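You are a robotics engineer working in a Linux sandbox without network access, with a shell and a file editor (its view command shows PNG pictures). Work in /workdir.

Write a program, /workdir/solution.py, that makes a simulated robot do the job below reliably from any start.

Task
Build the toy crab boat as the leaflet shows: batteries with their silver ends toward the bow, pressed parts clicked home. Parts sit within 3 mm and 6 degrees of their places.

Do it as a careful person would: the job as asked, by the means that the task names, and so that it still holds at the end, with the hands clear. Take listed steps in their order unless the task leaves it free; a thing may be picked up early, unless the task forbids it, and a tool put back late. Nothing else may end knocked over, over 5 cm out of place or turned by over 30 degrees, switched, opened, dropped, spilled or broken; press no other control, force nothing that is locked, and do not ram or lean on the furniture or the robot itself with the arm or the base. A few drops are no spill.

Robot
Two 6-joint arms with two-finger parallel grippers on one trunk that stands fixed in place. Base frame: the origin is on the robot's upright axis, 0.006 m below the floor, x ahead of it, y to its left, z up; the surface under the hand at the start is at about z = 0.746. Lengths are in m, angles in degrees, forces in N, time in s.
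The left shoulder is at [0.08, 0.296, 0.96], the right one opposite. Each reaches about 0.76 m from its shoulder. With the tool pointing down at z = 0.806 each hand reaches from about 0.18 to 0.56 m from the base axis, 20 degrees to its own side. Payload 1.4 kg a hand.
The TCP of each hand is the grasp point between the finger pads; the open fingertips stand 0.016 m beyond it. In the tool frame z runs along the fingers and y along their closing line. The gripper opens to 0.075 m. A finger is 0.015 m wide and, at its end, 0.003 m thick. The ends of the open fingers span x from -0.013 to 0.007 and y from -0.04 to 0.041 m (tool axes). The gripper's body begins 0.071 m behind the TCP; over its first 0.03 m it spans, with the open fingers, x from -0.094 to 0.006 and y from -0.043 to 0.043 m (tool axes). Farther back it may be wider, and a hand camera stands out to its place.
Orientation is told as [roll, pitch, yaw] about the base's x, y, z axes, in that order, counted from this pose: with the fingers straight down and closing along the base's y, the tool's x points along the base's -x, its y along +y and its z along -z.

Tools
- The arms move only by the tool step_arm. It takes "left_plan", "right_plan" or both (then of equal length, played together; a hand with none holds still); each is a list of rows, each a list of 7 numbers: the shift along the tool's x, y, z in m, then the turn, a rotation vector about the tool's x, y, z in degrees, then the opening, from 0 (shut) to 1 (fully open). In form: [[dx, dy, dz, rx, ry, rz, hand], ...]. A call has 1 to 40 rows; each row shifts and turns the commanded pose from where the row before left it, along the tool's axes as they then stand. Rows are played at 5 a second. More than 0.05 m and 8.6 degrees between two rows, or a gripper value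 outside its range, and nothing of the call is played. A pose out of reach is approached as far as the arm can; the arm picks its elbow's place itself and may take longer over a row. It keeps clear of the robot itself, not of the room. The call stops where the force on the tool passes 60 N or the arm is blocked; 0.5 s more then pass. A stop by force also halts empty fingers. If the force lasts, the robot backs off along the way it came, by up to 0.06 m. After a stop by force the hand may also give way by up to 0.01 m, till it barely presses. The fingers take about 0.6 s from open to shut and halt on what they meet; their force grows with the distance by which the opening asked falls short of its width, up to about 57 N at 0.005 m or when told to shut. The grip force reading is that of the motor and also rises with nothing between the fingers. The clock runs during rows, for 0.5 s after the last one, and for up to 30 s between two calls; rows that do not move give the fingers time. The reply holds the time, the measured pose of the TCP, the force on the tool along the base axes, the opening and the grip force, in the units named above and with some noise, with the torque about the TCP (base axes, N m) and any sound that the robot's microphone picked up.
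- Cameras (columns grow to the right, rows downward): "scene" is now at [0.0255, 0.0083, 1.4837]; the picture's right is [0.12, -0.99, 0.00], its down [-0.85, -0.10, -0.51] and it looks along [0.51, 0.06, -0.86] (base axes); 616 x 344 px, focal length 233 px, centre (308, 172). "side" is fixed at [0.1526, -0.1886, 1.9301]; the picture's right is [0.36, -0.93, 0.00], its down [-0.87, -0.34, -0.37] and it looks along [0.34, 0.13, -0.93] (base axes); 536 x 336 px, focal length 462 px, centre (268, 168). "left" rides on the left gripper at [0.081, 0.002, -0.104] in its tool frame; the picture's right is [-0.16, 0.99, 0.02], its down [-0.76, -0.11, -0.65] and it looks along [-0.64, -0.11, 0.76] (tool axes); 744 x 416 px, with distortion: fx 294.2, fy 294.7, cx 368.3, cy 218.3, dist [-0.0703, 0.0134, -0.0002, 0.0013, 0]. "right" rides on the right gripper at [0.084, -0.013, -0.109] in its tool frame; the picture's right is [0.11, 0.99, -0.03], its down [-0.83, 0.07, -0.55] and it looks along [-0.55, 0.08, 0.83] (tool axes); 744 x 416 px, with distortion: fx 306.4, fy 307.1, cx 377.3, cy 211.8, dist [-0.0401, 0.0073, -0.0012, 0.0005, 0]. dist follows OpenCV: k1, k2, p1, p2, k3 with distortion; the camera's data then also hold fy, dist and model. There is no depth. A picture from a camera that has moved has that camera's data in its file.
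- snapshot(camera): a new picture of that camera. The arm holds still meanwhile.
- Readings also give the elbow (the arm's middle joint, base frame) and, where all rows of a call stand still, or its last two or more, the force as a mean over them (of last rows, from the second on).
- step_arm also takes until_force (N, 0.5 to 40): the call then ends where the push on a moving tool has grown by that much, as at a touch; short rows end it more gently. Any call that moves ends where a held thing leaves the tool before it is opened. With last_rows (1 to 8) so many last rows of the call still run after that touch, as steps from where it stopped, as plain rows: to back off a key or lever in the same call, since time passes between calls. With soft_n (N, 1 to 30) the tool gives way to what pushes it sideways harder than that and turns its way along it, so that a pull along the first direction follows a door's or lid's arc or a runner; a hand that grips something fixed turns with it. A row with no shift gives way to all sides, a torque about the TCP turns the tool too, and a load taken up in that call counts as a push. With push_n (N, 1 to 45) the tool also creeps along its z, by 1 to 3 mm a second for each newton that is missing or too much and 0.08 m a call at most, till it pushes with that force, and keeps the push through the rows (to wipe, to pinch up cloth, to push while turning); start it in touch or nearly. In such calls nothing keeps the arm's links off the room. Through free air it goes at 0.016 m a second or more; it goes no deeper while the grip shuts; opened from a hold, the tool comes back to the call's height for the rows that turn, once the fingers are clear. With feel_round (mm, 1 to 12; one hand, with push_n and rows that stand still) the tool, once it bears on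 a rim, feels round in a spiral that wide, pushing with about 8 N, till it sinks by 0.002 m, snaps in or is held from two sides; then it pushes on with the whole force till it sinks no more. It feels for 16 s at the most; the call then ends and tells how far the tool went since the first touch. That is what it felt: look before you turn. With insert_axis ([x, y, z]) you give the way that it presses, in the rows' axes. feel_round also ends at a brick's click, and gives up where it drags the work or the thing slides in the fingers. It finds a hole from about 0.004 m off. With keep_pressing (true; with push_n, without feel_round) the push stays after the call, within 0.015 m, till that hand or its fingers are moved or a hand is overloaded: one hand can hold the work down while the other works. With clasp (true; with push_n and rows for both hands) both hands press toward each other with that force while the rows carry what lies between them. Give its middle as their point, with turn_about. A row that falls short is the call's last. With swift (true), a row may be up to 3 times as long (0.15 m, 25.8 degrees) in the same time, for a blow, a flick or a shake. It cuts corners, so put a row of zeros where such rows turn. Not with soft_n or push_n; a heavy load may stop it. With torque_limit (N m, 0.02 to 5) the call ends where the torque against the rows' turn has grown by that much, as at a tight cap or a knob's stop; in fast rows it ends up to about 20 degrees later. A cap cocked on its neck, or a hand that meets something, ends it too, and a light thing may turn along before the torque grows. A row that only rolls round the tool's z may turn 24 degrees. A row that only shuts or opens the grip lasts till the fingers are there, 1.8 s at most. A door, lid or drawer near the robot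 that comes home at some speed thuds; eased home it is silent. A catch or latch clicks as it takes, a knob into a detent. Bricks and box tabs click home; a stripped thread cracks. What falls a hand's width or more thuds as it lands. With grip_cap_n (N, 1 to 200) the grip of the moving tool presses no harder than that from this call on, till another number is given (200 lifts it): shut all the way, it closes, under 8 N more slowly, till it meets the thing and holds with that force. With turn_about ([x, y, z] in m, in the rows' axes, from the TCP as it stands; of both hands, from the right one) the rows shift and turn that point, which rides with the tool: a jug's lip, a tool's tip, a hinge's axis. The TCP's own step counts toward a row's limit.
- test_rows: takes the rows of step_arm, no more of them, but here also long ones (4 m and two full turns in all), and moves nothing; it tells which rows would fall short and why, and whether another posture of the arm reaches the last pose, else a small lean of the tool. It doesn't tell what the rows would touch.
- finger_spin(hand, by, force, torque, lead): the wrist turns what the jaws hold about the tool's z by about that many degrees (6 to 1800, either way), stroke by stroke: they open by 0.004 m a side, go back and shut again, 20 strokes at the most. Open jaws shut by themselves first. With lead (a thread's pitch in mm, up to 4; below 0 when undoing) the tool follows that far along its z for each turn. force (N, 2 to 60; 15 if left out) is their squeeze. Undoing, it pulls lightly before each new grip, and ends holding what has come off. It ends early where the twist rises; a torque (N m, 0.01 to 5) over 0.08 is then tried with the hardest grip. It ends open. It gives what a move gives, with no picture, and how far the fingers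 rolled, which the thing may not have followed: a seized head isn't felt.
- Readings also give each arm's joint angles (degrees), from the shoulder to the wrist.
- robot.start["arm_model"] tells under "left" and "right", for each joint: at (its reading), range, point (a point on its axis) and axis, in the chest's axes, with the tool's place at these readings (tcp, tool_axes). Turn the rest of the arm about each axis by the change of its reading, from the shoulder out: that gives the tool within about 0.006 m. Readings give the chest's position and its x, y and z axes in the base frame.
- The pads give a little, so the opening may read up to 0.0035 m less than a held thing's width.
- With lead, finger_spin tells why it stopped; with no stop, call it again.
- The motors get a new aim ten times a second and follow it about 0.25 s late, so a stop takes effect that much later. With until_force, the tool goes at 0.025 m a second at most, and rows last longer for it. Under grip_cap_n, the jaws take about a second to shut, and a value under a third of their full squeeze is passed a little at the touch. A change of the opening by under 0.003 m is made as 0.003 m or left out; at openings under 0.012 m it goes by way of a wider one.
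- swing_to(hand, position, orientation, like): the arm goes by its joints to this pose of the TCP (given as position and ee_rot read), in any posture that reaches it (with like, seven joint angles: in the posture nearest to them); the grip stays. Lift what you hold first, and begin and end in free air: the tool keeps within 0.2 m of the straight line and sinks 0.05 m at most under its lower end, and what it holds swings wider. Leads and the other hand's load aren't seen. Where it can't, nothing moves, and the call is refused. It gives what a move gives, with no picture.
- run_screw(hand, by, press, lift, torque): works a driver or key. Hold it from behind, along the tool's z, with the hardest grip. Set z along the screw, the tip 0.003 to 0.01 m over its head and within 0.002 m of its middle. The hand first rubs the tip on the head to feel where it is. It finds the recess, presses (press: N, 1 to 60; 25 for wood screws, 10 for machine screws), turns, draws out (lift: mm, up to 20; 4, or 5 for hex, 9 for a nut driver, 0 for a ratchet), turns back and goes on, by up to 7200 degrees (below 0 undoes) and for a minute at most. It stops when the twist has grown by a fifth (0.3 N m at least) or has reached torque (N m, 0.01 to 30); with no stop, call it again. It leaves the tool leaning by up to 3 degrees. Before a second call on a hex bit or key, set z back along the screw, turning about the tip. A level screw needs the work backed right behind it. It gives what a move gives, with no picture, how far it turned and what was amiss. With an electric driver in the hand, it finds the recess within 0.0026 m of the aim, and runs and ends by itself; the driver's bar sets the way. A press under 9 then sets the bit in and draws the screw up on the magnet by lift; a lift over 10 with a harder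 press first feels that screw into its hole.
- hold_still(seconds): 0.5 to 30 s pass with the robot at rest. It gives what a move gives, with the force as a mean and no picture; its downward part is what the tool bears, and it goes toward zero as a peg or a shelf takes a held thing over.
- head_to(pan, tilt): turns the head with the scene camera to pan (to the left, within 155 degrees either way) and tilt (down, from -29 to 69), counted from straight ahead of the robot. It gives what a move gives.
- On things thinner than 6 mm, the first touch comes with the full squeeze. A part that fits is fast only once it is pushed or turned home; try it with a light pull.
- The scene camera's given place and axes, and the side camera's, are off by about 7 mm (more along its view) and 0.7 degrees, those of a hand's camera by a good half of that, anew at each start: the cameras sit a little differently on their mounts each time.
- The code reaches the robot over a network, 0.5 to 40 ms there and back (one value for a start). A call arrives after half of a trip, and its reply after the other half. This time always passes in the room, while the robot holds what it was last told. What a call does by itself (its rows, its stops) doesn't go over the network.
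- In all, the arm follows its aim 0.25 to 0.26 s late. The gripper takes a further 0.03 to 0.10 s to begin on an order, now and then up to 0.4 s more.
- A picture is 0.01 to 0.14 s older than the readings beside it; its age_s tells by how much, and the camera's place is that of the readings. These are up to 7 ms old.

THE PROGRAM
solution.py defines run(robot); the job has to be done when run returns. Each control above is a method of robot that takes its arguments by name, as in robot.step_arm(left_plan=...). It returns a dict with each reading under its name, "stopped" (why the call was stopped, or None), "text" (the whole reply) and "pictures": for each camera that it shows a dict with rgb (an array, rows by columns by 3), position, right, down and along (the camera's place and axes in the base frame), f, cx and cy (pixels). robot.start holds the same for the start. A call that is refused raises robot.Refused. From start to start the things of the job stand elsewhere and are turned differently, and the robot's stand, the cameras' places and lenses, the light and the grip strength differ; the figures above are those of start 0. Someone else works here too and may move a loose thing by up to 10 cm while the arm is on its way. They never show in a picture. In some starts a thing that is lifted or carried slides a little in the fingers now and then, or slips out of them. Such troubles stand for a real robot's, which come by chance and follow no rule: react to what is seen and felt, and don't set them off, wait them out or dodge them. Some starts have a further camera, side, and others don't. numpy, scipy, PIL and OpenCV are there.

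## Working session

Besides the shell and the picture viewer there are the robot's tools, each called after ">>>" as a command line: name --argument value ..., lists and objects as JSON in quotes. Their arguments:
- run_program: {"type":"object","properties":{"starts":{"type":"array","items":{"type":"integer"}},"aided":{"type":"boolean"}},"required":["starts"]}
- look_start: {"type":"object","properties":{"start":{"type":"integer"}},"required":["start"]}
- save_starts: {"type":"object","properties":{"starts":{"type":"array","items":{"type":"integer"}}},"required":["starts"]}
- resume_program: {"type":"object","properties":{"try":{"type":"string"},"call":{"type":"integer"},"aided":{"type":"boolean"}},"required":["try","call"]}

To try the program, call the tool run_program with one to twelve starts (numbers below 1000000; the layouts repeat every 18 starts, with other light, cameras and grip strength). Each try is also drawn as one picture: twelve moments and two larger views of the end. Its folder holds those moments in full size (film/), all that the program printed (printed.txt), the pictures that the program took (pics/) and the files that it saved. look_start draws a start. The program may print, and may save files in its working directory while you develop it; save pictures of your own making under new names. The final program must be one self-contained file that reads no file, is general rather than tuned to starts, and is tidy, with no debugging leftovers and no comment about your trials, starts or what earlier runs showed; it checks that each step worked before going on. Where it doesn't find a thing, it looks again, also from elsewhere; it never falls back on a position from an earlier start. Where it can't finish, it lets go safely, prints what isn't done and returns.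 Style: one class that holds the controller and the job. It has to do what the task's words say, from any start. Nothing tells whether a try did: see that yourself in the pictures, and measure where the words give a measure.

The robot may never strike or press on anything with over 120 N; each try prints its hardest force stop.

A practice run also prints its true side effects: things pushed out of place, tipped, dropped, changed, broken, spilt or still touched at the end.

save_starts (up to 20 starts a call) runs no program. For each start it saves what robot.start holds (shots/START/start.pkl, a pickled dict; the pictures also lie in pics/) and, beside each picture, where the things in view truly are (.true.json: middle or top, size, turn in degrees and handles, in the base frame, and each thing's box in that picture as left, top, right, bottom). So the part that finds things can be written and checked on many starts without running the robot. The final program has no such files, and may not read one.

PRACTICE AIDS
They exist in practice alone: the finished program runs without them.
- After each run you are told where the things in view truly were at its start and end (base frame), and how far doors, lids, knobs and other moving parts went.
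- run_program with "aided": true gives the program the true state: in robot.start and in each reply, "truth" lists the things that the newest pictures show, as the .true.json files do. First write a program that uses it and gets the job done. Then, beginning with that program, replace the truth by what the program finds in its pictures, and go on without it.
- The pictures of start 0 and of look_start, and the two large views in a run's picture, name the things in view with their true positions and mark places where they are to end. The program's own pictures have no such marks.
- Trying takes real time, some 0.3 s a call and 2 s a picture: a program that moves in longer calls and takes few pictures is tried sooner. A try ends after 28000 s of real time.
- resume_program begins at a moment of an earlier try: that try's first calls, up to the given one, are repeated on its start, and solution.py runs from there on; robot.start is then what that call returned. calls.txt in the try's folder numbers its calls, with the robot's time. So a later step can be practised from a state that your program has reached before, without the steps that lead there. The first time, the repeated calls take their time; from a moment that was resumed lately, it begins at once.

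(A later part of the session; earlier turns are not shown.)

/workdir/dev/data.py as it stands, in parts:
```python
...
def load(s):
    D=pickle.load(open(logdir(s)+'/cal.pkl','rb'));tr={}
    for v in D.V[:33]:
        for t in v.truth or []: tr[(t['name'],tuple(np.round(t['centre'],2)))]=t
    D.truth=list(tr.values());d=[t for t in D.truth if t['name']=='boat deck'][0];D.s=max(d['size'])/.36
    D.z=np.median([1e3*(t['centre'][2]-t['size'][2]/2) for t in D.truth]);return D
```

```bash
cd /workdir; cat > /tmp/dr.py <<'E'
import json,glob,cv2,numpy as np,sys
for f in sorted(glob.glob('keep119/pics/*_left.png')):
    n=int(f.split('/')[-1][:3])
    j=json.load(open(f[:-3]+'json'));im=cv2.imread(f);h=cv2.cvtColor(im,cv2.COLOR_BGR2HSV)
    R=np.array([j['right'],j['down'],j['along']]);p=np.array(j['position'])
    m=((h[...,0]>17)&(h[...,0]<32)&(h[...,1]>110)&(h[...,2]>90))
    ys,xs=np.nonzero(m)
    if not len(xs): continue
    K=np.array([[j['f'],0,j['cx']],[0,j.get('fy',j['f']),j['cy']],[0,0,1]])
    u=cv2.undistortPoints(np.c_[xs,ys].astype(float)[:,None],K,np.array(j['dist']))[:,0]
    d=np.c_[u,np.ones(len(u))]@R;t=(0.755-p[2])/d[:,2];q=p+d*t[:,None]
    k=(t>0)&(q[:,0]>0.76)&(q[:,0]<0.92)&(q[:,1]>0.0)&(q[:,1]<0.23)
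    if k.sum()>30: print(n,p.round(3),np.median(q[k],0).round(3),k.sum())
E
python3 /tmp/dr.py; grep -n "def plan_rake" -A48 src/50_plan.py; grep -n "def plan_snatch" -A42 src/50_plan.py; sed -n 578,625p keep119/calls.txt | cut -c1-150
```

```text
10 [0.502 0.234 1.141] [0.771 0.061 0.755] 147
14 [0.424 0.222 1.107] [0.767 0.058 0.755] 133
19 [ 0.451 -0.019  1.025] [0.772 0.062 0.755] 235
22 [0.429 0.004 1.031] [0.784 0.067 0.755] 307
24 [0.246 0.086 1.081] [0.775 0.045 0.755] 156
29 [0.356 0.162 1.097] [0.763 0.06  0.755] 50
31 [0.354 0.286 1.112] [0.765 0.046 0.755] 49
341 [ 0.308 -0.009  0.893] [0.804 0.051 0.755] 280
510 [0.462 0.215 0.863] [0.769 0.074 0.755] 37
638 [0.66  0.006 0.863] [0.772 0.061 0.755] 2217
641 [ 0.654 -0.001  0.821] [0.776 0.052 0.755] 1863
643 [ 0.654 -0.001  0.804] [0.777 0.052 0.755] 1663
652 [ 0.647 -0.015  0.827] [0.814 0.144 0.755] 700
659 [0.484 0.1   0.853] [0.824 0.14  0.755] 334
663 [0.681 0.142 1.014] [0.822 0.15  0.755] 581
666 [0.618 0.113 1.094] [0.822 0.151 0.755] 327
669 [0.743 0.27  0.829] [0.821 0.15  0.755] 1751
672 [0.685 0.078 0.847] [0.811 0.143 0.755] 1395
675 [0.74  0.27  0.884] [0.818 0.151 0.755] 1159
677 [0.739 0.273 0.844] [0.82  0.151 0.755] 1284
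684 [0.737 0.274 0.827] [0.822 0.148 0.755] 1210
695 [0.708 0.246 0.85 ] [0.822 0.151 0.755] 1554
698 [0.678 0.107 0.807] [0.804 0.154 0.755] 1175
702 [0.753 0.287 0.872] [0.82  0.154 0.755] 1247
705 [0.742 0.255 0.808] [0.824 0.144 0.755] 2335
709 [0.677 0.093 0.85 ] [0.812 0.143 0.755] 1357
713 [0.694 0.054 0.858] [0.815 0.143 0.755] 1511
716 [0.698 0.061 0.819] [0.817 0.145 0.755] 1710
718 [0.698 0.062 0.803] [0.82  0.142 0.755] 1355
727 [0.677 0.093 0.829] [0.853 0.163 0.755] 1016
731 [0.75  0.212 0.878] [0.865 0.145 0.755] 565
734 [0.48  0.166 0.862] [0.874 0.172 0.755] 226
737 [ 0.605 -0.026  0.896] [0.863 0.162 0.755] 347
744 [0.577 0.327 0.883] [0.868 0.171 0.755] 382
747 [0.602 0.127 0.954] [0.855 0.16  0.755] 375
753 [0.704 0.243 0.879] [0.865 0.171 0.755] 1114
757 [0.686 0.026 0.832] [0.856 0.163 0.755] 850
760 [0.687 0.058 0.869] [0.859 0.167 0.755] 985
763 [0.746 0.311 0.827] [0.867 0.163 0.755] 1105
766 [0.727 0.281 0.848] [0.866 0.168 0.755] 1238
770 [0.704 0.096 0.851] [0.854 0.165 0.755] 1388
432:def plan_rake(arm, part, top, obstacles, rng):
433-    """A stroke of the shut fingers that brings a part to where it is easier to take.
434-
435-    They hook behind it if they can; otherwise they bear on its top."""
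436-    middle, skin = carry(part.pose, part.mesh.middle), carry(part.pose, surface_points(part.mesh, 20000)[0])
437-    strokes, gains = rake_strokes(arm, middle, skin, top, obstacles)
438-    tools = reachable_tools(arm, rng.normal(skin, (8, 8, 4)), obstacles, rng, 15000)
439-    if gains.max() < 3 or not len(tools):
440-        return None
441-    chosen = rng.choice(len(gains), len(tools), p=gains ** 2 / (gains @ gains))
442-    strokes, gains, ways = strokes[chosen], gains[chosen], unit(strokes[chosen])
443-    balls, across, relief = hand_balls(arm, 0), np.cross(Z, ways), np.zeros((300, 300))
444-    balls = balls[balls[:, 2] > -45]
445-    bottoms = carry(tools, balls[:, :3]) - np.outer(balls[:, 3], Z)
446-
447-    def cells(points):
448-        return tuple(np.moveaxis(np.clip(points - middle + 150, 0, 299).astype(int), -1, 0)[:2])
449-
450-    def rises(ahead, aside=0):
451-        """How far each ball has to rise to be clear of the part and the table, with the fingers shifted so far."""
452-        return relief[cells(bottoms + (ahead * ways + aside * across)[:, None])] - bottoms[..., 2]
453-
454-    np.maximum.at(relief, cells(skin), skin[:, 2])
455-    relief = cv2.dilate(relief, np.ones((3, 3)))
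456-    rest, floor = np.maximum(rises(0), rises(3)).max(1), -bottoms[..., 2].min(1)
457-    beside = np.array([np.maximum(rises(8, aside), rises(16, aside)).max(1) for aside in (-4, 0, 4)])
458-    grip = 0.3 + 0.7 * np.clip((beside.min(0) - rest) / 5, 0, 1)
459-    touching = bottoms[np.arange(len(tools)), rises(10).argmax(1)]
460-    tools = shift(z=rest + 0.5) @ tools
461-    costs = (posture_cost(arm, tools) / 4 + (dot(touching - middle, across) / 4) ** 2
462-             + 5 * np.ptp(beside, axis=0) * (1 - grip) - 3 * np.sqrt(gains) * grip)
463-    move = best_touch(arm, part, tools, np.where(beside.min(0) > floor + 4, costs, np.inf), strokes, obstacles)
464-    if move:
465-        move.grip = inverse(part.pose) @ shift(z=3) @ part.pose @ move.grip
466-    return move
467-
468-
469-def cheapest(moves):
470-    return min(filter(None, moves), key=lambda move: move.cost, default=None)
471-
472-
473-def plan_view(arm, points, bodies, obstacles, others, distance, rng):
474-    """A posture from which an arm's camera sees the points, from another side than the other cameras, or None."""
475-    count, middle = 20000, points.mean(0)
476-    toward = unit(rng.normal(size=(count, 3)))
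477-    toward[:, 2] = -abs(toward[:, 2])
478-    far = distance * rng.triangular(0.8, 0.8, 3.5, count)
479-    facing = turn(Z, heading(toward)) @ turn(Y, angle(toward, Z)) @ turn(Z, rng.uniform(0, 360, count))
480-    aside = rng.uniform((-22, -28), (3, 28), (count, 2))
353:def plan_snatch(arm, part, obstacles, rng):
354-    """A rough grip on a part that lies where no proper one can be had; it will do to carry the part nearer."""
355-    points, faces = surface_points(part.mesh, int(np.clip(part.mesh.areas.sum() / 3, 800, 3000)))
356-    normals = part.mesh.normals[faces]
357-    inner = rng.integers(len(points), size=20000)
358-    inner = carry(part.pose, points[inner] - rng.uniform(0, 9, (len(inner), 1)) * normals[inner])
359-    tools = reachable_tools(arm, inner, obstacles, rng, 15000) @ shift(z=4.5)
360-    own, good = obstacles_of([part]), []
361-    for _ in range(4):
362-        tools = shift(z=np.maximum(2.5 - table_room(tools, hand_balls(arm, 40)), 0)) @ tools
363-        tools = tools[np.isfinite(posture_cost(arm, np.array([tools, shift(z=LIFT) @ tools]))).all(0)]
364-        tools = tools[ball_room(obstacles, tools, hand_balls(arm, 20), 2) > 1.5][:1500 if good else None]
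365-        found, enough = [], len(good) + 60
366-        for tool, half in zip(tools, itertools.cycle((14, 25, 50))):
367-            into = inverse(tool) @ part.pose
368-            near, facing = carry(into, points), normals @ into[1, :3]
369-            cost, middle, width = pinch(near, facing, half)
370-            if cost < 9 and width < 62:
371-                missed = np.array([pinch(near + 3 * way - middle * Y, facing, width / 2 + 9) for way in (X, -X, Z, -Z)])
372-                cost += missed[:, 0].sum() / 2 + np.minimum(abs(missed[:, 2] - width), 8).sum() / 4
373-                cost += 8 * tool[2, 1] ** 2 + length(carry(into, part.mesh.middle) - (PAD_X, middle, 8)) / 8
374-                found.append(Record(arm=arm, cost=cost, tool=tool @ shift(y=middle), centre=None, width=width))
375-        for move in sorted(found, key=lambda move: move.cost)[:2500]:
376-            if len(good) < enough:
377-                check_snatch(move, own, obstacles)
378-                good += [move] * int(np.isfinite(move.cost))
379-        good = sorted(good, key=lambda move: move.cost)[:30]
380-        if not good:
381-            return None
382-        tools = rng.choice([move.tool for move in good], 4000) @ PAD
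383-        tools = tools @ nudge(rng.normal(size=(len(tools), 6)) * (2, 1, 2, 0.06, 0.06, 0.12)) @ inverse(PAD)
384-    good[0].grip = inverse(part.pose) @ good[0].tool
385-    return good[0]
386-
387-
388-def best_touch(arm, part, tools, costs, strokes, obstacles):
389-    """The best of the poses in which the shut fingers can come down on a part and then make a stroke."""
390-    best, balls = None, hand_balls(arm, 0)
391-    costs = np.where(ball_room(obstacles, tools, balls, 2) > 1.5, costs, np.inf)
392-    for number in np.argsort(costs)[:min(np.isfinite(costs).sum(), 5000)]:
393-        if best and costs[number] + 2 > best.cost:
394-            break
395-        stroke = strokes[number]
578 1070.0 s step_arm
579 1072.3 s step_arm
580 1072.4 s snapshot
581 1072.4 s snapshot
582 1107.3 s step_arm
583 1108.0 s swing_to
584 1113.6 s step_arm
585 1114.3 s swing_to
586 1114.4 s snapshot
587 1116.5 s step_arm
588 1117.6 s step_arm
589 1117.7 s snapshot
590 1119.2 s step_arm
591 1119.3 s snapshot
592 1127.8 s step_arm
593 1129.2 s step_arm
594 1131.1 s step_arm
595 1139.2 s step_arm
596 1139.9 s swing_to
597 1140.0 s snapshot
598 1147.5 s step_arm
599 1148.2 s swing_to
600 1148.3 s snapshot
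601 1157.8 s step_arm
602 1158.7 s step_arm
603 1159.4 s swing_to
604 1159.4 s snapshot
605 1167.2 s step_arm
606 1168.0 s swing_to
607 1168.0 s snapshot
608 1173.3 s step_arm
609 1174.0 s swing_to
610 1174.1 s snapshot
611 1176.0 s step_arm
612 1176.8 s swing_to
613 1176.8 s snapshot
614 1180.9 s step_arm
615 1181.6 s swing_to
616 1181.7 s snapshot
617 1190.3 s step_arm
618 1191.1 s swing_to
619 1191.1 s snapshot
620 1221.8 s step_arm
621 1222.6 s swing_to
622 1222.6 s snapshot
623 1224.5 s step_arm
624 1224.5 s snapshot
625 1226.3 s step_arm
```

```bash
cd /workdir; sed -n 300,352p src/50_plan.py; sed -n 395,431p src/50_plan.py; cat src/37_robot.py; grep -n "DESIGNS = " -A26 src/35_shapes.py; grep -n "def drum_shape" -A10 src/35_shapes.py; grep -n "def new_thing" -A22 src/*.py; ls dev; cat build.py
```

```text
        stops = stops[np.isinf(clear) & (inside(top, placed).min(1) > (-15 if big else 25))][:8 * count]
    return stops[:count]


def reachable_tools(arm, points, obstacles, rng, count):
    """Up to so many random, free tool poses that an arm reaches with its fingertips at one of the points."""
    draws, kept = 5 * count, np.zeros((0, 4, 4))
    for _ in range(6):
        if len(kept) < 10:
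            outward = heading(points[0] - arm.root[:3, 3]) + rng.normal(0, 30, draws)
            tilt = 70 * np.sqrt(rng.random(draws))
            turns = turn(Z, outward) @ turn(Y, 180 - tilt) @ turn(Z, rng.uniform(0, 360, draws))
        else:
            turns = pose(rng.choice(kept, draws)[:, :3, :3])
            turns = turns @ nudge(rng.normal(size=(draws, 6)) * (0, 0, 0, .06, .06, .2))
        tools = pose(at=rng.choice(points, draws)) @ turns @ pose(at=-FINGERTIP)
        tools = tools[np.isfinite(posture_cost(arm, tools))][:count]
        kept = np.vstack([kept, tools[ball_room(obstacles, tools, hand_balls(arm, 0, True), 1) > 0]])
        if len(kept) >= count:
            break
    return kept[:count]


def pinch(points, facing, half):
    """How the pads would close, from half an opening, on points in the tool's frame that face so far along y.

    Gives a cost, which is 10 if they can't hold them, and the middle and the width of what they hold."""
    x, y, z = points.T
    level = (abs(x - PAD_X) < 5) & (abs(z - 6) < 9)
    between = level & (abs(y) < half)
    if between.sum() < 8 or (level & (abs(abs(y) - half - 2) < 2)).any():
        return 10, 0, 0
    y, facing, on_pad = y[between], facing[between], points[between, ::2]
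    touched = y > y.max() - 0.8, y < y.min() + 0.8
    square = min(facing[touched[0]].max(), -facing[touched[1]].min())
    askew = length(on_pad[touched[0]].mean(0) - on_pad[touched[1]].mean(0)) / (np.ptp(y) + 4)
    return min(20 * (1 - square) + 8 * askew, 10), (y.max() + y.min()) / 2, np.ptp(y)


def check_snatch(move, own, obstacles):
    """Adds to a rough grip's cost how awkward and how tight it is, with the best opening."""
    way, room, move.opening = np.array([*move.tool @ WAY_BACK, shift(z=LIFT) @ move.tool]), 1.5, 0
    for opening in np.minimum(move.width + np.array([10, 18, 28]), FULL_OPENING):
        balls = hand_balls(move.arm, opening)
        closing = np.vstack([hand_balls(move.arm, gap) for gap in np.linspace(move.width, opening, 5)])
        least = ball_room(obstacles, way[:1], closing, 8)[0]
        if least > room:
            least = min(least, ball_room(obstacles, way, balls, 8).min(), ball_room(own, way[:-1], balls, 8).min())
        if least > room:
            room, move.opening = least, opening
    move.cost += posture_cost(move.arm, way).max() + 14 / room if move.opening else np.inf


        stroke = strokes[number]
        way = pose(at=[BACK_OFF * Z, 20 * Z, *np.linspace(0, stroke, 4), stroke + LIFT * Z]) @ tools[number]
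        room = ball_room(obstacles, way, balls, 7).min()
        cost = costs[number] + 14 / max(room, 1)
        if room > 1.5 and np.isfinite(posture_cost(arm, way)).all() and (not best or cost < best.cost):
            best = Record(arm=arm, cost=cost, grip=inverse(part.pose) @ tools[number], stroke=stroke, opening=0)
    return best


def plan_tamp(arm, part, point, obstacles, rng):
    """A pose in which the shut fingers can press down on a point of a part; they lie across a round one."""
    tools = reachable_tools(arm, carry(part.pose, [point]) + 4 * Z, obstacles, rng, 3000)
    costs = posture_cost(arm, tools) + (angle(tools[:, :3, 2], -Z) / 10) ** 2
    if part.axis is not None:
        axis = part.pose[:3, :3] @ part.axis
        edgeways = axis if abs(axis[2]) < 0.5 else unit(np.cross(Z, (part.pose - arm.root)[:3, 3]))
        costs += 20 * (tools[:, :3, 0] @ edgeways) ** 2
    return best_touch(arm, part, tools, costs, np.zeros((len(tools), 3)), obstacles)


def rake_strokes(arm, middle, skin, top, obstacles):
    """For all directions, the free stroke that makes a part easiest to take, and what is gained by it."""

    def trouble(points):
        outward = (points - arm.root[:3, 3]) * (1, 1, 0)
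        reach, crowd = length(outward), [70 - 100 * obstacles[1].query(points + far * (Z - unit(outward)))[0] / far
                                         for far in (20, 45, 70, 95)]
        return sum(np.maximum(excess, 0) for excess in (reach - 540, 240 - reach, 60 - inside(top, points), *crowd))

    strokes = turn(Z, np.arange(0, 360, 10))[:, None, :3, 0] * np.arange(0, 71, 5)[:, None]
    upper = skin[skin[:, 2] > skin[:, 2].min() + 5][::100]
    room = obstacles[0].query(upper + strokes[:, :, None], distance_upper_bound=9)[0].min(2)
    free = np.cumprod(room > min(room[0, 0] - 1, 8), 1)
    gains = free * (trouble(middle) - trouble(middle + strokes) + length(strokes) / 10)
    return strokes[np.arange(len(strokes)), gains.argmax(1)], gains.max(1)


# ---------------------------------------------------------------- the robot's own shape

# Sections of a finger: z, its two ends along x, and its inner and outer face beyond half the opening.
FINGER = np.array([(-58, -94, 6.3, 2.8, 23), (-50, -76, 6.3, 2.5, 22), (-40, -57, 6.3, 1.8, 19),
                   (-30, -44, 6.3, 1.2, 14.5), (-20, -34, 6.3, .7, 10), (-10, -25, 6.3, .4, 6),
                   (0, -18, 6.3, .2, 4.2), (10, -11, 5.5, 0, 2.5), (15.5, -6, 3, 0, 1.2)])


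def finger_shape(side, margin):
    rings = [[(x, side * y, z + margin) for x, y in ((fore + margin, outer + margin), (aft - margin, outer + margin),
                                                     (aft - margin, inner), (fore + margin, inner))][::side]
             for z, aft, fore, inner, outer in FINGER]
    return [loft(rings, "robot")]


FINGER_MESHES = {side: mesh_of(finger_shape(side, 0.8)) for side in (1, -1)}
PALM_MESH = mesh_of([block("robot", -44, 0, 106, 132, -95, -56), block("robot", -44, 0, 80, 80, -230, -95),
                     block("robot", 30, 0, 100, 24, -135, -112)])
CAMERA_MESH = mesh_of([block("robot", 0, 0, 44, 44, -34, 4)])
LINK_MESHES = {1: mesh_of([rod("robot", 58, -50, 314)]), 2: mesh_of([rod("robot", 58, -50, 302, turn(Y, 76.2))]),
               3: mesh_of([rod("robot", 58, -124, 50), rod("robot", 44, 0, 112, shift(z=-64) @ ALONG_X)])}


def arm_bodies(frames, opening, mount, own):
    """What of an arm can hide things from a camera, which may be its own."""
    bodies = [(PALM_MESH, frames[6])] + [(FINGER_MESHES[s], frames[6] @ shift(y=s * opening / 2)) for s in (1, -1)]
    if not own:
        bodies += [(CAMERA_MESH, frames[6] @ mount)] + [(LINK_MESHES[j], frames[j]) for j in LINK_MESHES]
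    return [Record(mesh=mesh, pose=place) for mesh, place in bodies]
159:DESIGNS = {
160-    "hull on slipway": design(hull_shape() + slipway_shape()),
161-    "hull": design(hull_shape()),
162-    "slipway": design(slipway_shape()),
163-    "deck": design(deck_shape()),
164-    "rack": design(rack_shape()),
165-    "roof": design(roof_shape(), mimics=twofold(Z)),
166-    "wheelhouse": design(wheelhouse_shape(), mimics=pairs(twofold(X, z=20.9), turn(Z, [0, 90, 180, 270]))),
167-    "creel": design(creel_shape(), twofold(Z)),
168-    "hatch": design(hatch_shape(), twofold(Z), mimics=turn(Z, [0, 90])),
169-    "ballast": design(ballast_shape(), pairs(twofold(X, z=7.8), twofold(Z))),
170-    "battery": design(battery_shape(), axis=X, mimics=twofold(Z)),
171-    "ring": design(ring_shape(), twofold(X, z=5), Z),
172-    "rudder": design(rudder_shape(), usual=3),
173-    "stack": design(stack_shape(), axis=Z, mimics=twofold(X, z=17.5)),
174-    "drum": design(drum_shape(), twofold(Z), Y),
175-    "motor": design(motor_shape(), twofold(X, z=9), mimics=twofold(Z, 1.1)),
176-    "mast": design(mast_shape(), twofold(Z), usual=2),
177-    "red light": design(light_shape("red lamp"), axis=Z, usual=2),
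178-    "green light": design(light_shape("green lamp"), axis=Z, usual=2),
179-}
180-
181-
182-def new_thing(kind, scale, place=None):
183-    made = DESIGNS[kind]
184-    twins, mimics = (pose(turns[:, :3, :3], scale * turns[:, :3, 3]) for turns in (made.twins, made.mimics))
185-    thing = Record(kind=kind, mesh=mesh_of(made.solids, scale), twins=twins, mimics=mimics, axis=made.axis, pose=place,
96:def drum_shape():
97-    flange, inner, outer = 11.0, 14.6, 17.8
98-    return [rod("rope", 9.0, -inner, inner, ALONG_Y), rod("brass", 2.1, -26, 26, ALONG_Y),
99-            rod("brass", flange, inner, outer, ALONG_Y), rod("brass", flange, -outer, -inner, ALONG_Y)]
100-
101-
102-def hatch_shape():
103-    under, top = 5.6, 8.1
104-    return [block("green", 0, 0, 25, 31, 0, under), block("green", 0, 0, 33.9, 39.8, under, top),
105-            rod("brass", 5.6, top, 19.3)]
106-
src/35_shapes.py:182:def new_thing(kind, scale, place=None):
src/35_shapes.py-183-    made = DESIGNS[kind]
src/35_shapes.py-184-    twins, mimics = (pose(turns[:, :3, :3], scale * turns[:, :3, 3]) for turns in (made.twins, made.mimics))
src/35_shapes.py-185-    thing = Record(kind=kind, mesh=mesh_of(made.solids, scale), twins=twins, mimics=mimics, axis=made.axis, pose=place,
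src/35_shapes.py-186-                   sure=place is not None, fitted=kind == "hull", clicked=False, grips=None, moves=0)
src/35_shapes.py-187-    thing.rests = resting_poses(thing)
src/35_shapes.py-188-    return thing
src/35_shapes.py-189-
src/35_shapes.py-190-
src/35_shapes.py-191-def lookalikes(thing, step):
src/35_shapes.py-192-    """All turns that leave a thing looking the same, for a round one in steps of so many degrees."""
src/35_shapes.py-193-    return thing.twins if thing.axis is None else pairs(thing.twins, turn(thing.axis, np.arange(0, 360, step)))
src/35_shapes.py-194-
src/35_shapes.py-195-
src/35_shapes.py-196-def standing_poses(mesh, ups):
src/35_shapes.py-197-    """The poses that stand a mesh on a level top with each of these directions up, its middle over the origin."""
src/35_shapes.py-198-    turns = np.array([pose(Rotation.align_vectors([Z], [up])[0].as_matrix()) for up in ups])
src/35_shapes.py-199-    middles = carry(turns, mesh.middle)
src/35_shapes.py-200-    return shift(-middles[:, 0], -middles[:, 1], -carry(turns, mesh.corners)[..., 2].min(1)) @ turns
src/35_shapes.py-201-
src/35_shapes.py-202-
src/35_shapes.py-203-def resting_poses(thing):
src/35_shapes.py-204-    """The ways in which a thing can lie on a level top; the upright way first."""
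__pycache__
base0.py
base_b.py
bench.py
ck.py
cl.py
data.py
design.py
det.py
det2.py
drift.py
dry.py
errfit.py
feas.py
fits.pkl
fm.py
fv.py
init9.py
initall.py
ins
kin0.py
l1
leaf.py
leaflet.png
lg
lib.py
lint.py
lv.py
m_base.py
m_ext.py
m_fric.py
m_q.py
m_r.py
m_s.py
m_t.py
m_touch.py
m_u.py
meas.py
mont.py
near.py
ortho.py
paints.py
pl
plot.py
pnp.py
poses9.pkl
pq
prof.py
refit.py
resume
selfc.py
sf2.py
sfm.py
shapefit.py
sheet.py
sheet2.py
show9.py
showdet.py
sm
sub.py
t1.py
t10.py
t11.py
t12.py
t13.py
t14.py
t15.py
t16.py
t17.py
t18.py
t19.py
t2.py
t20.py
t21.py
t22.py
t23.py
t24.py
t25.py
t26.py
t27.py
t28.py
t29.py
t3.py
t30.py
t31.py
t32.py
t4.py
t40.py
t41.py
t42.py
t43.py
t44.py
t45.py
t46.py
t47.py
t48.py
t49.py
t5.py
t50.py
t51.py
t52.py
t53.py
t54.py
t55.py
t56.py
t57.py
t59.py
t6.py
t60.py
t61.py
t62.py
t63.py
t7.py
t8.py
t9.py
tab.py
tm
v.png
v2.png
vis.py
wrap.py
zoom.py
import glob,sys
# python3 build.py [dev_main.py] : dev/lib.py always; solution.py = lib (+ dev main)
src='\n\n'.join(open(f).read().rstrip('\n')+'\n' for f in sorted(glob.glob('/workdir/src/*.py'))).replace('\n\n\n    # ---','\n\n    # ---')
open('/workdir/dev/lib.py','w').write(src)
if len(sys.argv)>1:
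    extra='' if sys.argv[1]=='final' else '\n\n'+'\n'.join(open(f).read() for f in sys.argv[1:])
    open('/workdir/solution.py','w').write(src+extra)
```

```bash
cd /workdir; cat dev/m_base.py | head -60; cat dev/m_u.py; sed -n 1,60p dev/dry.py; grep -n "def posture_cost" -A22 src/50_plan.py; grep -n "def new_arm" -A16 src/*.py; grep -n "def __init__" -A22 src/60_control.py; nproc
```

```text
import pickle,time,os,glob,sys,functools,copy
np.set_printoptions(precision=1,suppress=True,linewidth=200);cv2.setNumThreads(1)
START=int(os.getcwd().split('start')[-1].split('_')[0]);T0=time.time();OUT=open('log.txt','w');DEV=Record(n=0,b=None,k=0,depth=0,pics=0,steps=17,truth={})
def P(*x): print('%4d %4.0f %4.0f'%(DEV.n,DEV.b.reply['t'] if DEV.b else 0,time.time()-T0)+' '*DEV.depth,*x,file=OUT,flush=True)
DEV.cap=1e9
class Skip(Exception): pass
class Spy:
    def __init__(s,r): s.r=r;s.start=r.start;s.Refused=r.Refused
    def __getattr__(s,k):
        def f(**kw):
            if DEV.n>DEV.cap and not any(a.held for a in DEV.b.arms.values()) and sys._getframe(3).f_code.co_name=='look_at': raise Skip
            try: r=getattr(s.r,k)(**kw)
            except s.r.Refused as e: P('REFUSED',k,e);raise
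            DEV.n+=1
            if k=='snapshot':
                DEV.pics+=1;DEV.truth=r.get('truth') or []
            else:
                for l in r['text'].split('\n'):
                    if l and not l.startswith(('t:','left_','right_','chest','head pan','stops so far')) and 'joints allow' not in l: P('!',l[:200])
            return r
        return f
def crop(v,at,size,n,lines):
    a=np.array(at)-v.pose[:3,3];d=length(a);a=a/d;r=unit(np.cross(a,Z));W=pose(np.stack([r,np.cross(a,r),a],1),v.pose[:3,3]);f=n*d/size
    y,x=np.mgrid[:n,:n];uv=to_pixels(v,carry(inverse(v.pose)@W,np.stack([(x-n/2)/f,(y-n/2)/f,1+0*x],-1))).astype(np.float32)
    im=(255*(cv2.remap(v.rgb,uv,None,cv2.INTER_CUBIC)/255)**.8).astype(np.uint8)
    for l in lines:
        if l.view is v:
            p=carry(inverse(W)@l.body.pose,l.edges.points)
            for q,w in zip(p[:,:2]/p[:,2:]*f+n/2,l.fit):
                if abs(q).max()<3000: cv2.circle(im,(int(q[0]*16),int(q[1]*16)),10,(255,0,255) if w<.25 else (0,255,255) if l.body is lines[0].body else (0,255,0),-1,cv2.LINE_AA,4)
    return im
def where(p): return '%s up%s hd%.0f'%(p.pose[:3,3],p.pose[2,:3],heading(p.pose[:3,0])) if p.pose is not None else None
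def mv(p,m): return '%s c%.0f w%.0f%s op%s tilt %.0f>%.0f to%s'%(m.arm.hand,m.cost,m.width,' S'*(m.centre is None),round(m.opening),angle((p.pose@m.grip)[:3,2],-Z),angle((m.goal@m.grip)[:3,2],-Z),m.goal[:3,3])
def hook(name,before=None,after=None):
    if not hasattr(BoatBuilder,name): return
    f=getattr(BoatBuilder,name)
    def g(s,*a,**k):
        c=before and before(s,*a,**k);DEV.depth+=1;r=f(s,*a,**k);DEV.depth-=1
        if after: after(s,r,c,*a,**k)
        return r
    setattr(BoatBuilder,name,g)
def save(s,*a):
    d={k:v for k,v in vars(s).items() if k not in('robot','reply','views','review','loose_parts')};keep=[(a,a.odds) for a in s.arms.values()]
    for a,_ in keep: a.odds=None
    pickle.dump(d,open('ck%d.pkl'%DEV.n,'wb'))
    for a,o in keep: a.odds=o
def slim(v): return Record(**{k:x for k,x in vars(v).items() if k not in('odds','code','grain','arms')})
def refit0(s,part,views,spread,base=None,held=False,**k):
    DEV.k+=1;DEV.lines={}
    os.path.exists('fit%d.pkl'%DEV.n) or pickle.dump(Record(scale=s.scale,things=[(t.kind,t.pose,t is part,t is base,t.fitted) for t in s.scene() if t.kind!='leaflet'],views=[slim(v) for v in views],spread=spread,held=held),open('fit%d.pkl'%DEV.n,'wb'));return part.pose,[v.pose for v in views],base and base.pose
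def refit1(s,r,c,part,views,spread,base=None,held=False,**k):
    m=carry(part.pose,part.mesh.middle*(1,1,.3));P('refit',(100*np.array(r.scores)).astype(int),r.counts.astype(int),'mv',m-carry(c[0],part.mesh.middle*(1,1,.3)),'%.1f'%apart(c[0],part.pose)[1],'c',*[carry(v.pose@inverse(p),m)-m for v,p in zip(views+[base],c[1]+[c[2]])] if base else '')
    os.path.exists('fit%d.jpg'%DEV.n) or cv2.imwrite('fit%d.jpg'%DEV.n,np.hstack([crop(v,m,min(2*part.mesh.radius+40,110 if part.kind!='deck' else 400),330,list(DEV.lines.values())) for v in views])[...,::-1])
hook('refit',refit0,refit1)
DEV.lines={};_ee=edge_errors
def edge_errors(l,b):
    if len(DEV.lines)>20: DEV.lines={}
    DEV.lines[id(l.view),id(l.body)]=l;return _ee(l,b)
PL=open('plays.txt','w')
hook('play',lambda s,a,*x,**k:(a.joints,a.aim,sys._getframe(2).f_code.co_name),lambda s,r,c,a,*x,**k:print(DEV.n,c[2],a.hand,*np.r_[c[0],c[1],a.joints,a.aim,s.reply[a.hand+'_contact_force'],a.opening].round(3),file=PL,flush=True))
_ph=BoatBuilder.press_home
def ph(s,a,f):
    light=DEV.kind in SIDE_LIGHTS
    if light and f[0]==10: return
    if light and f[0]==3: f=(3,)
    if light and f[0]==4:
        ls=BoatBuilder.listen;h=Record(clicks=0);BoatBuilder.listen=lambda s,r:ls(h,r)
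        _ph(s,a,f);BoatBuilder.listen=ls;s.clicks+=h.clicks;return
    return _ph(s,a,f)
BoatBuilder.press_home=ph
_tp=BoatBuilder.tamp
def tp(s,p,st,h):
    if p.kind==('green light' if START==89 else 'red light') and not hasattr(p,'once'): p.once=1;return
    return _tp(s,p,st,True)
BoatBuilder.tamp=tp
hook('fit_part',lambda s,p,st:setattr(DEV,'kind',st.kind))
def run(robot):
    b=begin(robot);b.review=lambda:[];keep=('deck','wheelhouse','roof')+SIDE_LIGHTS
    lp=b.loose_parts;b.loose_parts=lambda:[t for t in lp() if t.kind in keep]
    left=[s for s in STEPS if s.kind in keep];b.assemble(left);P('LEFT',len(left))
    for a in b.arms.values(): b.park(a)
# kinematic dry run of the job logic
from ck import *
import lib
B=BoatBuilder;out=[]
B.posture=lambda s,a:np.array(a.joints,float)
def glide(s,a,postures,pace=40,**k):
    a.joints=a.aim=np.array(postures[-1]);a.opening=a.opening if a.held else a.asked;return True
B.glide=glide
def settle(s,a,t,o,*x): a.joints=a.aim=solve_arm(a.root,t@inverse(o));return 0
B.settle=settle;B.swing=B.see_boat=lambda *a:None;B.push=lambda *a:True;B.bow=lambda *a:None;B.look=lambda s,a:Record(pose=s.tool(a)@a.mount);B.sight=lambda s,a,p:(p.pose,1);B.see_grasp=lambda s,a,*x:s.holding(a);B.force_lead=lambda *a:0
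def fingers(s,a,o,**k): a.asked=o;a.opening=s.w if k else o
B.set_fingers=fingers
def insert(s,a,st,seat): settle(s,a,shift(z=st.drop)@seat,a.grasp);s.clicks+=1;return True
B.insert=insert
def check(s,p,st,*v): p.pose=s.seat_of(p,st);p.sure=True
B.check_seat=check
def locate(s,p):
    v=s.look_at(carry(p.pose,surface_points(p.mesh,24)[0]),p,2,120+p.mesh.radius);len(v)<2 and out.append('V%d'%len(v));p.sure=True;return True
B.locate=locate
def wrap(n,f):
    g=getattr(B,n)
    def h(s,*a,**k): f(s,None,*a);r=g(s,*a,**k);f(s,[r],*a);return r
    setattr(B,n,h)
def pk(s,r,p,m):
    s.w=m.width
    if not r: out.append('%s%s%.0f%s'%('' if p.kind==s.cur else p.kind[:4]+'.',m.arm.hand[0],m.cost,'S'*(m.centre is None)))
wrap('pick',pk);wrap('rake',lambda s,r,p,m:r or out.append('RAKE(%s %s c%.0f t%.0f %s)'%(p.kind[:4],m.arm.hand[0],m.cost,angle((p.pose@m.grip)[:3,2],-Z),m.stroke[:2].round())))
wrap('travel',lambda s,r,a,g:r and not r[0] and (out.append('NOWAY(%s%s)'%(a.hand[0],'h'*bool(a.held))),pickle.dump((s,a,g),open('/tmp/noway%s_%d.pkl'%(n,len(out)),'wb'))))
wrap('fits_in',lambda s,r,*a:r and not r[0] and out.append('NOFIT'))
wrap('watch',lambda s,r,a,*x:r and not x[-1] and out.append('NOWATCH'))
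for n in sys.argv[1:]:
    b=fake(n);out.clear();t0=time.time()
    for st in STEPS:
        b.cur=st.kind
        if st.kind=='deck': out.append('|G:');b.gather()
        p=next(t for t in b.things if t.kind==st.kind and not t.fitted);k=len(out);out.append('|'+st.kind[:4]+':');t=time.time()
        if not b.fit_part(p,st):
            out.append('FAILED');p.pose=b.goal_of(st);p.fitted=True
            for a in b.arms.values(): a.held=None
        if len(out)==k+2 and int(out[-1][1:])<20: del out[k:]
    for st in STEPS:
        if st.kind in FLATS:
            for yaw in (10,-35):
                p=b.named(st.kind);p.fitted=False;p.pose=b.goal_of(st)@turn(Z,yaw);b.w=4;b.swivel(p,st) or out.append('NOSWIVEL%s%d'%(st.kind,yaw));p.fitted=True
    print(n,' '.join(out).replace(': ',':'),'t%.0f'%(time.time()-t0),flush=True)
131:def posture_cost(arm, tools):
132-    """How awkward tool poses are for an arm; infinite where they are out of its reach."""
133-    joints = solve_arm(arm.root, tools) - arm.faults[0]
134-    room = np.min([joint_room(joints), 72 - abs(joints[..., 4]), 220 - joints[..., 2] - joints[..., 3],
135-                   71 + SIDE[arm.hand] * joints[..., 0], camera_room(arm.root, tools, joints)], 0)
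136-    stretch = reach_doubt(joints) + 0.07 * np.clip(62 - joints[..., 2], 0, 15)
137-    return np.where(room > 1, 24 / (abs(room) + 3) + (joints[..., 4] / 45) ** 4 + stretch, np.inf)
138-
139-
140-# ---------------------------------------------------------------- grips
141-
142-def all_round(centre, width, cost=0, ways=range(0, 180, 15)):
143-    return [(centre, turn(Z, way)[:3, 0], width, cost) for way in ways]
144-
145-
146-# Where a part can be held: the point between the pads, the closing line, the width, and a cost.
147-# A part that swivels on its peg is turned by one of its flats.
148-FLATS = {"mast": [((0, y, 97.4), X, 3.6, 0) for y in (-19, 19)],
149-         "rudder": [((-20, 0, 27), Y, 3.6, 0), ((-27, 0, 18), Y, 3.6, 1)]}
150-HOLDS = {
151-    "ballast": [((0, 0, 12), Y, 23.6, 0), ((0, 0, 12), X, 53.6, 0), ((0, 0, 7.6), Z, 15.3, 1)],
152-    "motor": [((0, 0, 12), Y, 23.6, 0), ((0, 0, 14), Y, 23.6, 1.5), ((1.1, 0, 17), X, 29.7, 5), ((0, 0, 9), Z, 18, 1)],
153-    "battery": [((0, 0, 0), Y, 13.6, 0), ((0, 0, 0), X, 48.4, 3)],
21:    def __init__(self, robot):
22-        self.robot, self.rng = robot, np.random.default_rng(0)
23-        self.arms = {hand: Record(hand=hand, faults=FAULT_MEAN, asked=FULL_OPENING, held=None, grasp=None)
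24-                     for hand in SIDE}
25-        self.trunk, self.things = Record(mesh=TRUNK_MESH, pose=np.eye(4)), []
26-        self.top, self.scale, self.clicks = None, 1.0, 0
27-        self.read(robot.start)
28-        for arm in self.arms.values():
29-            arm.aim, arm.extra_lead = arm.joints, np.zeros((2, 6))
30-            arm.lens = new_view(robot.start["pictures"][arm.hand])
31-
32-    # ------------------------------------------------------------ talking to the robot
33-
34-    def listen(self, reply):
35-        self.clicks += len(re.findall(r"heard:.*(?:click|snap)", reply["text"]))
36-
37-    def read(self, reply):
38-        """Takes in a reply; the tool's pose sharpens the rounded joint angles."""
39-        self.reply = reply
40-        self.listen(reply)
41-        for hand, arm in self.arms.items():
42-            given, side = np.array(reply[hand + "_joint angles"]), SIDE[hand]
43-            joints = (given[[0, 1, 3, 4, 5, 6]] - (0, 0, 0, 0, 90, 0)) * (-side, 1, 1, 1, side, side)
2
```

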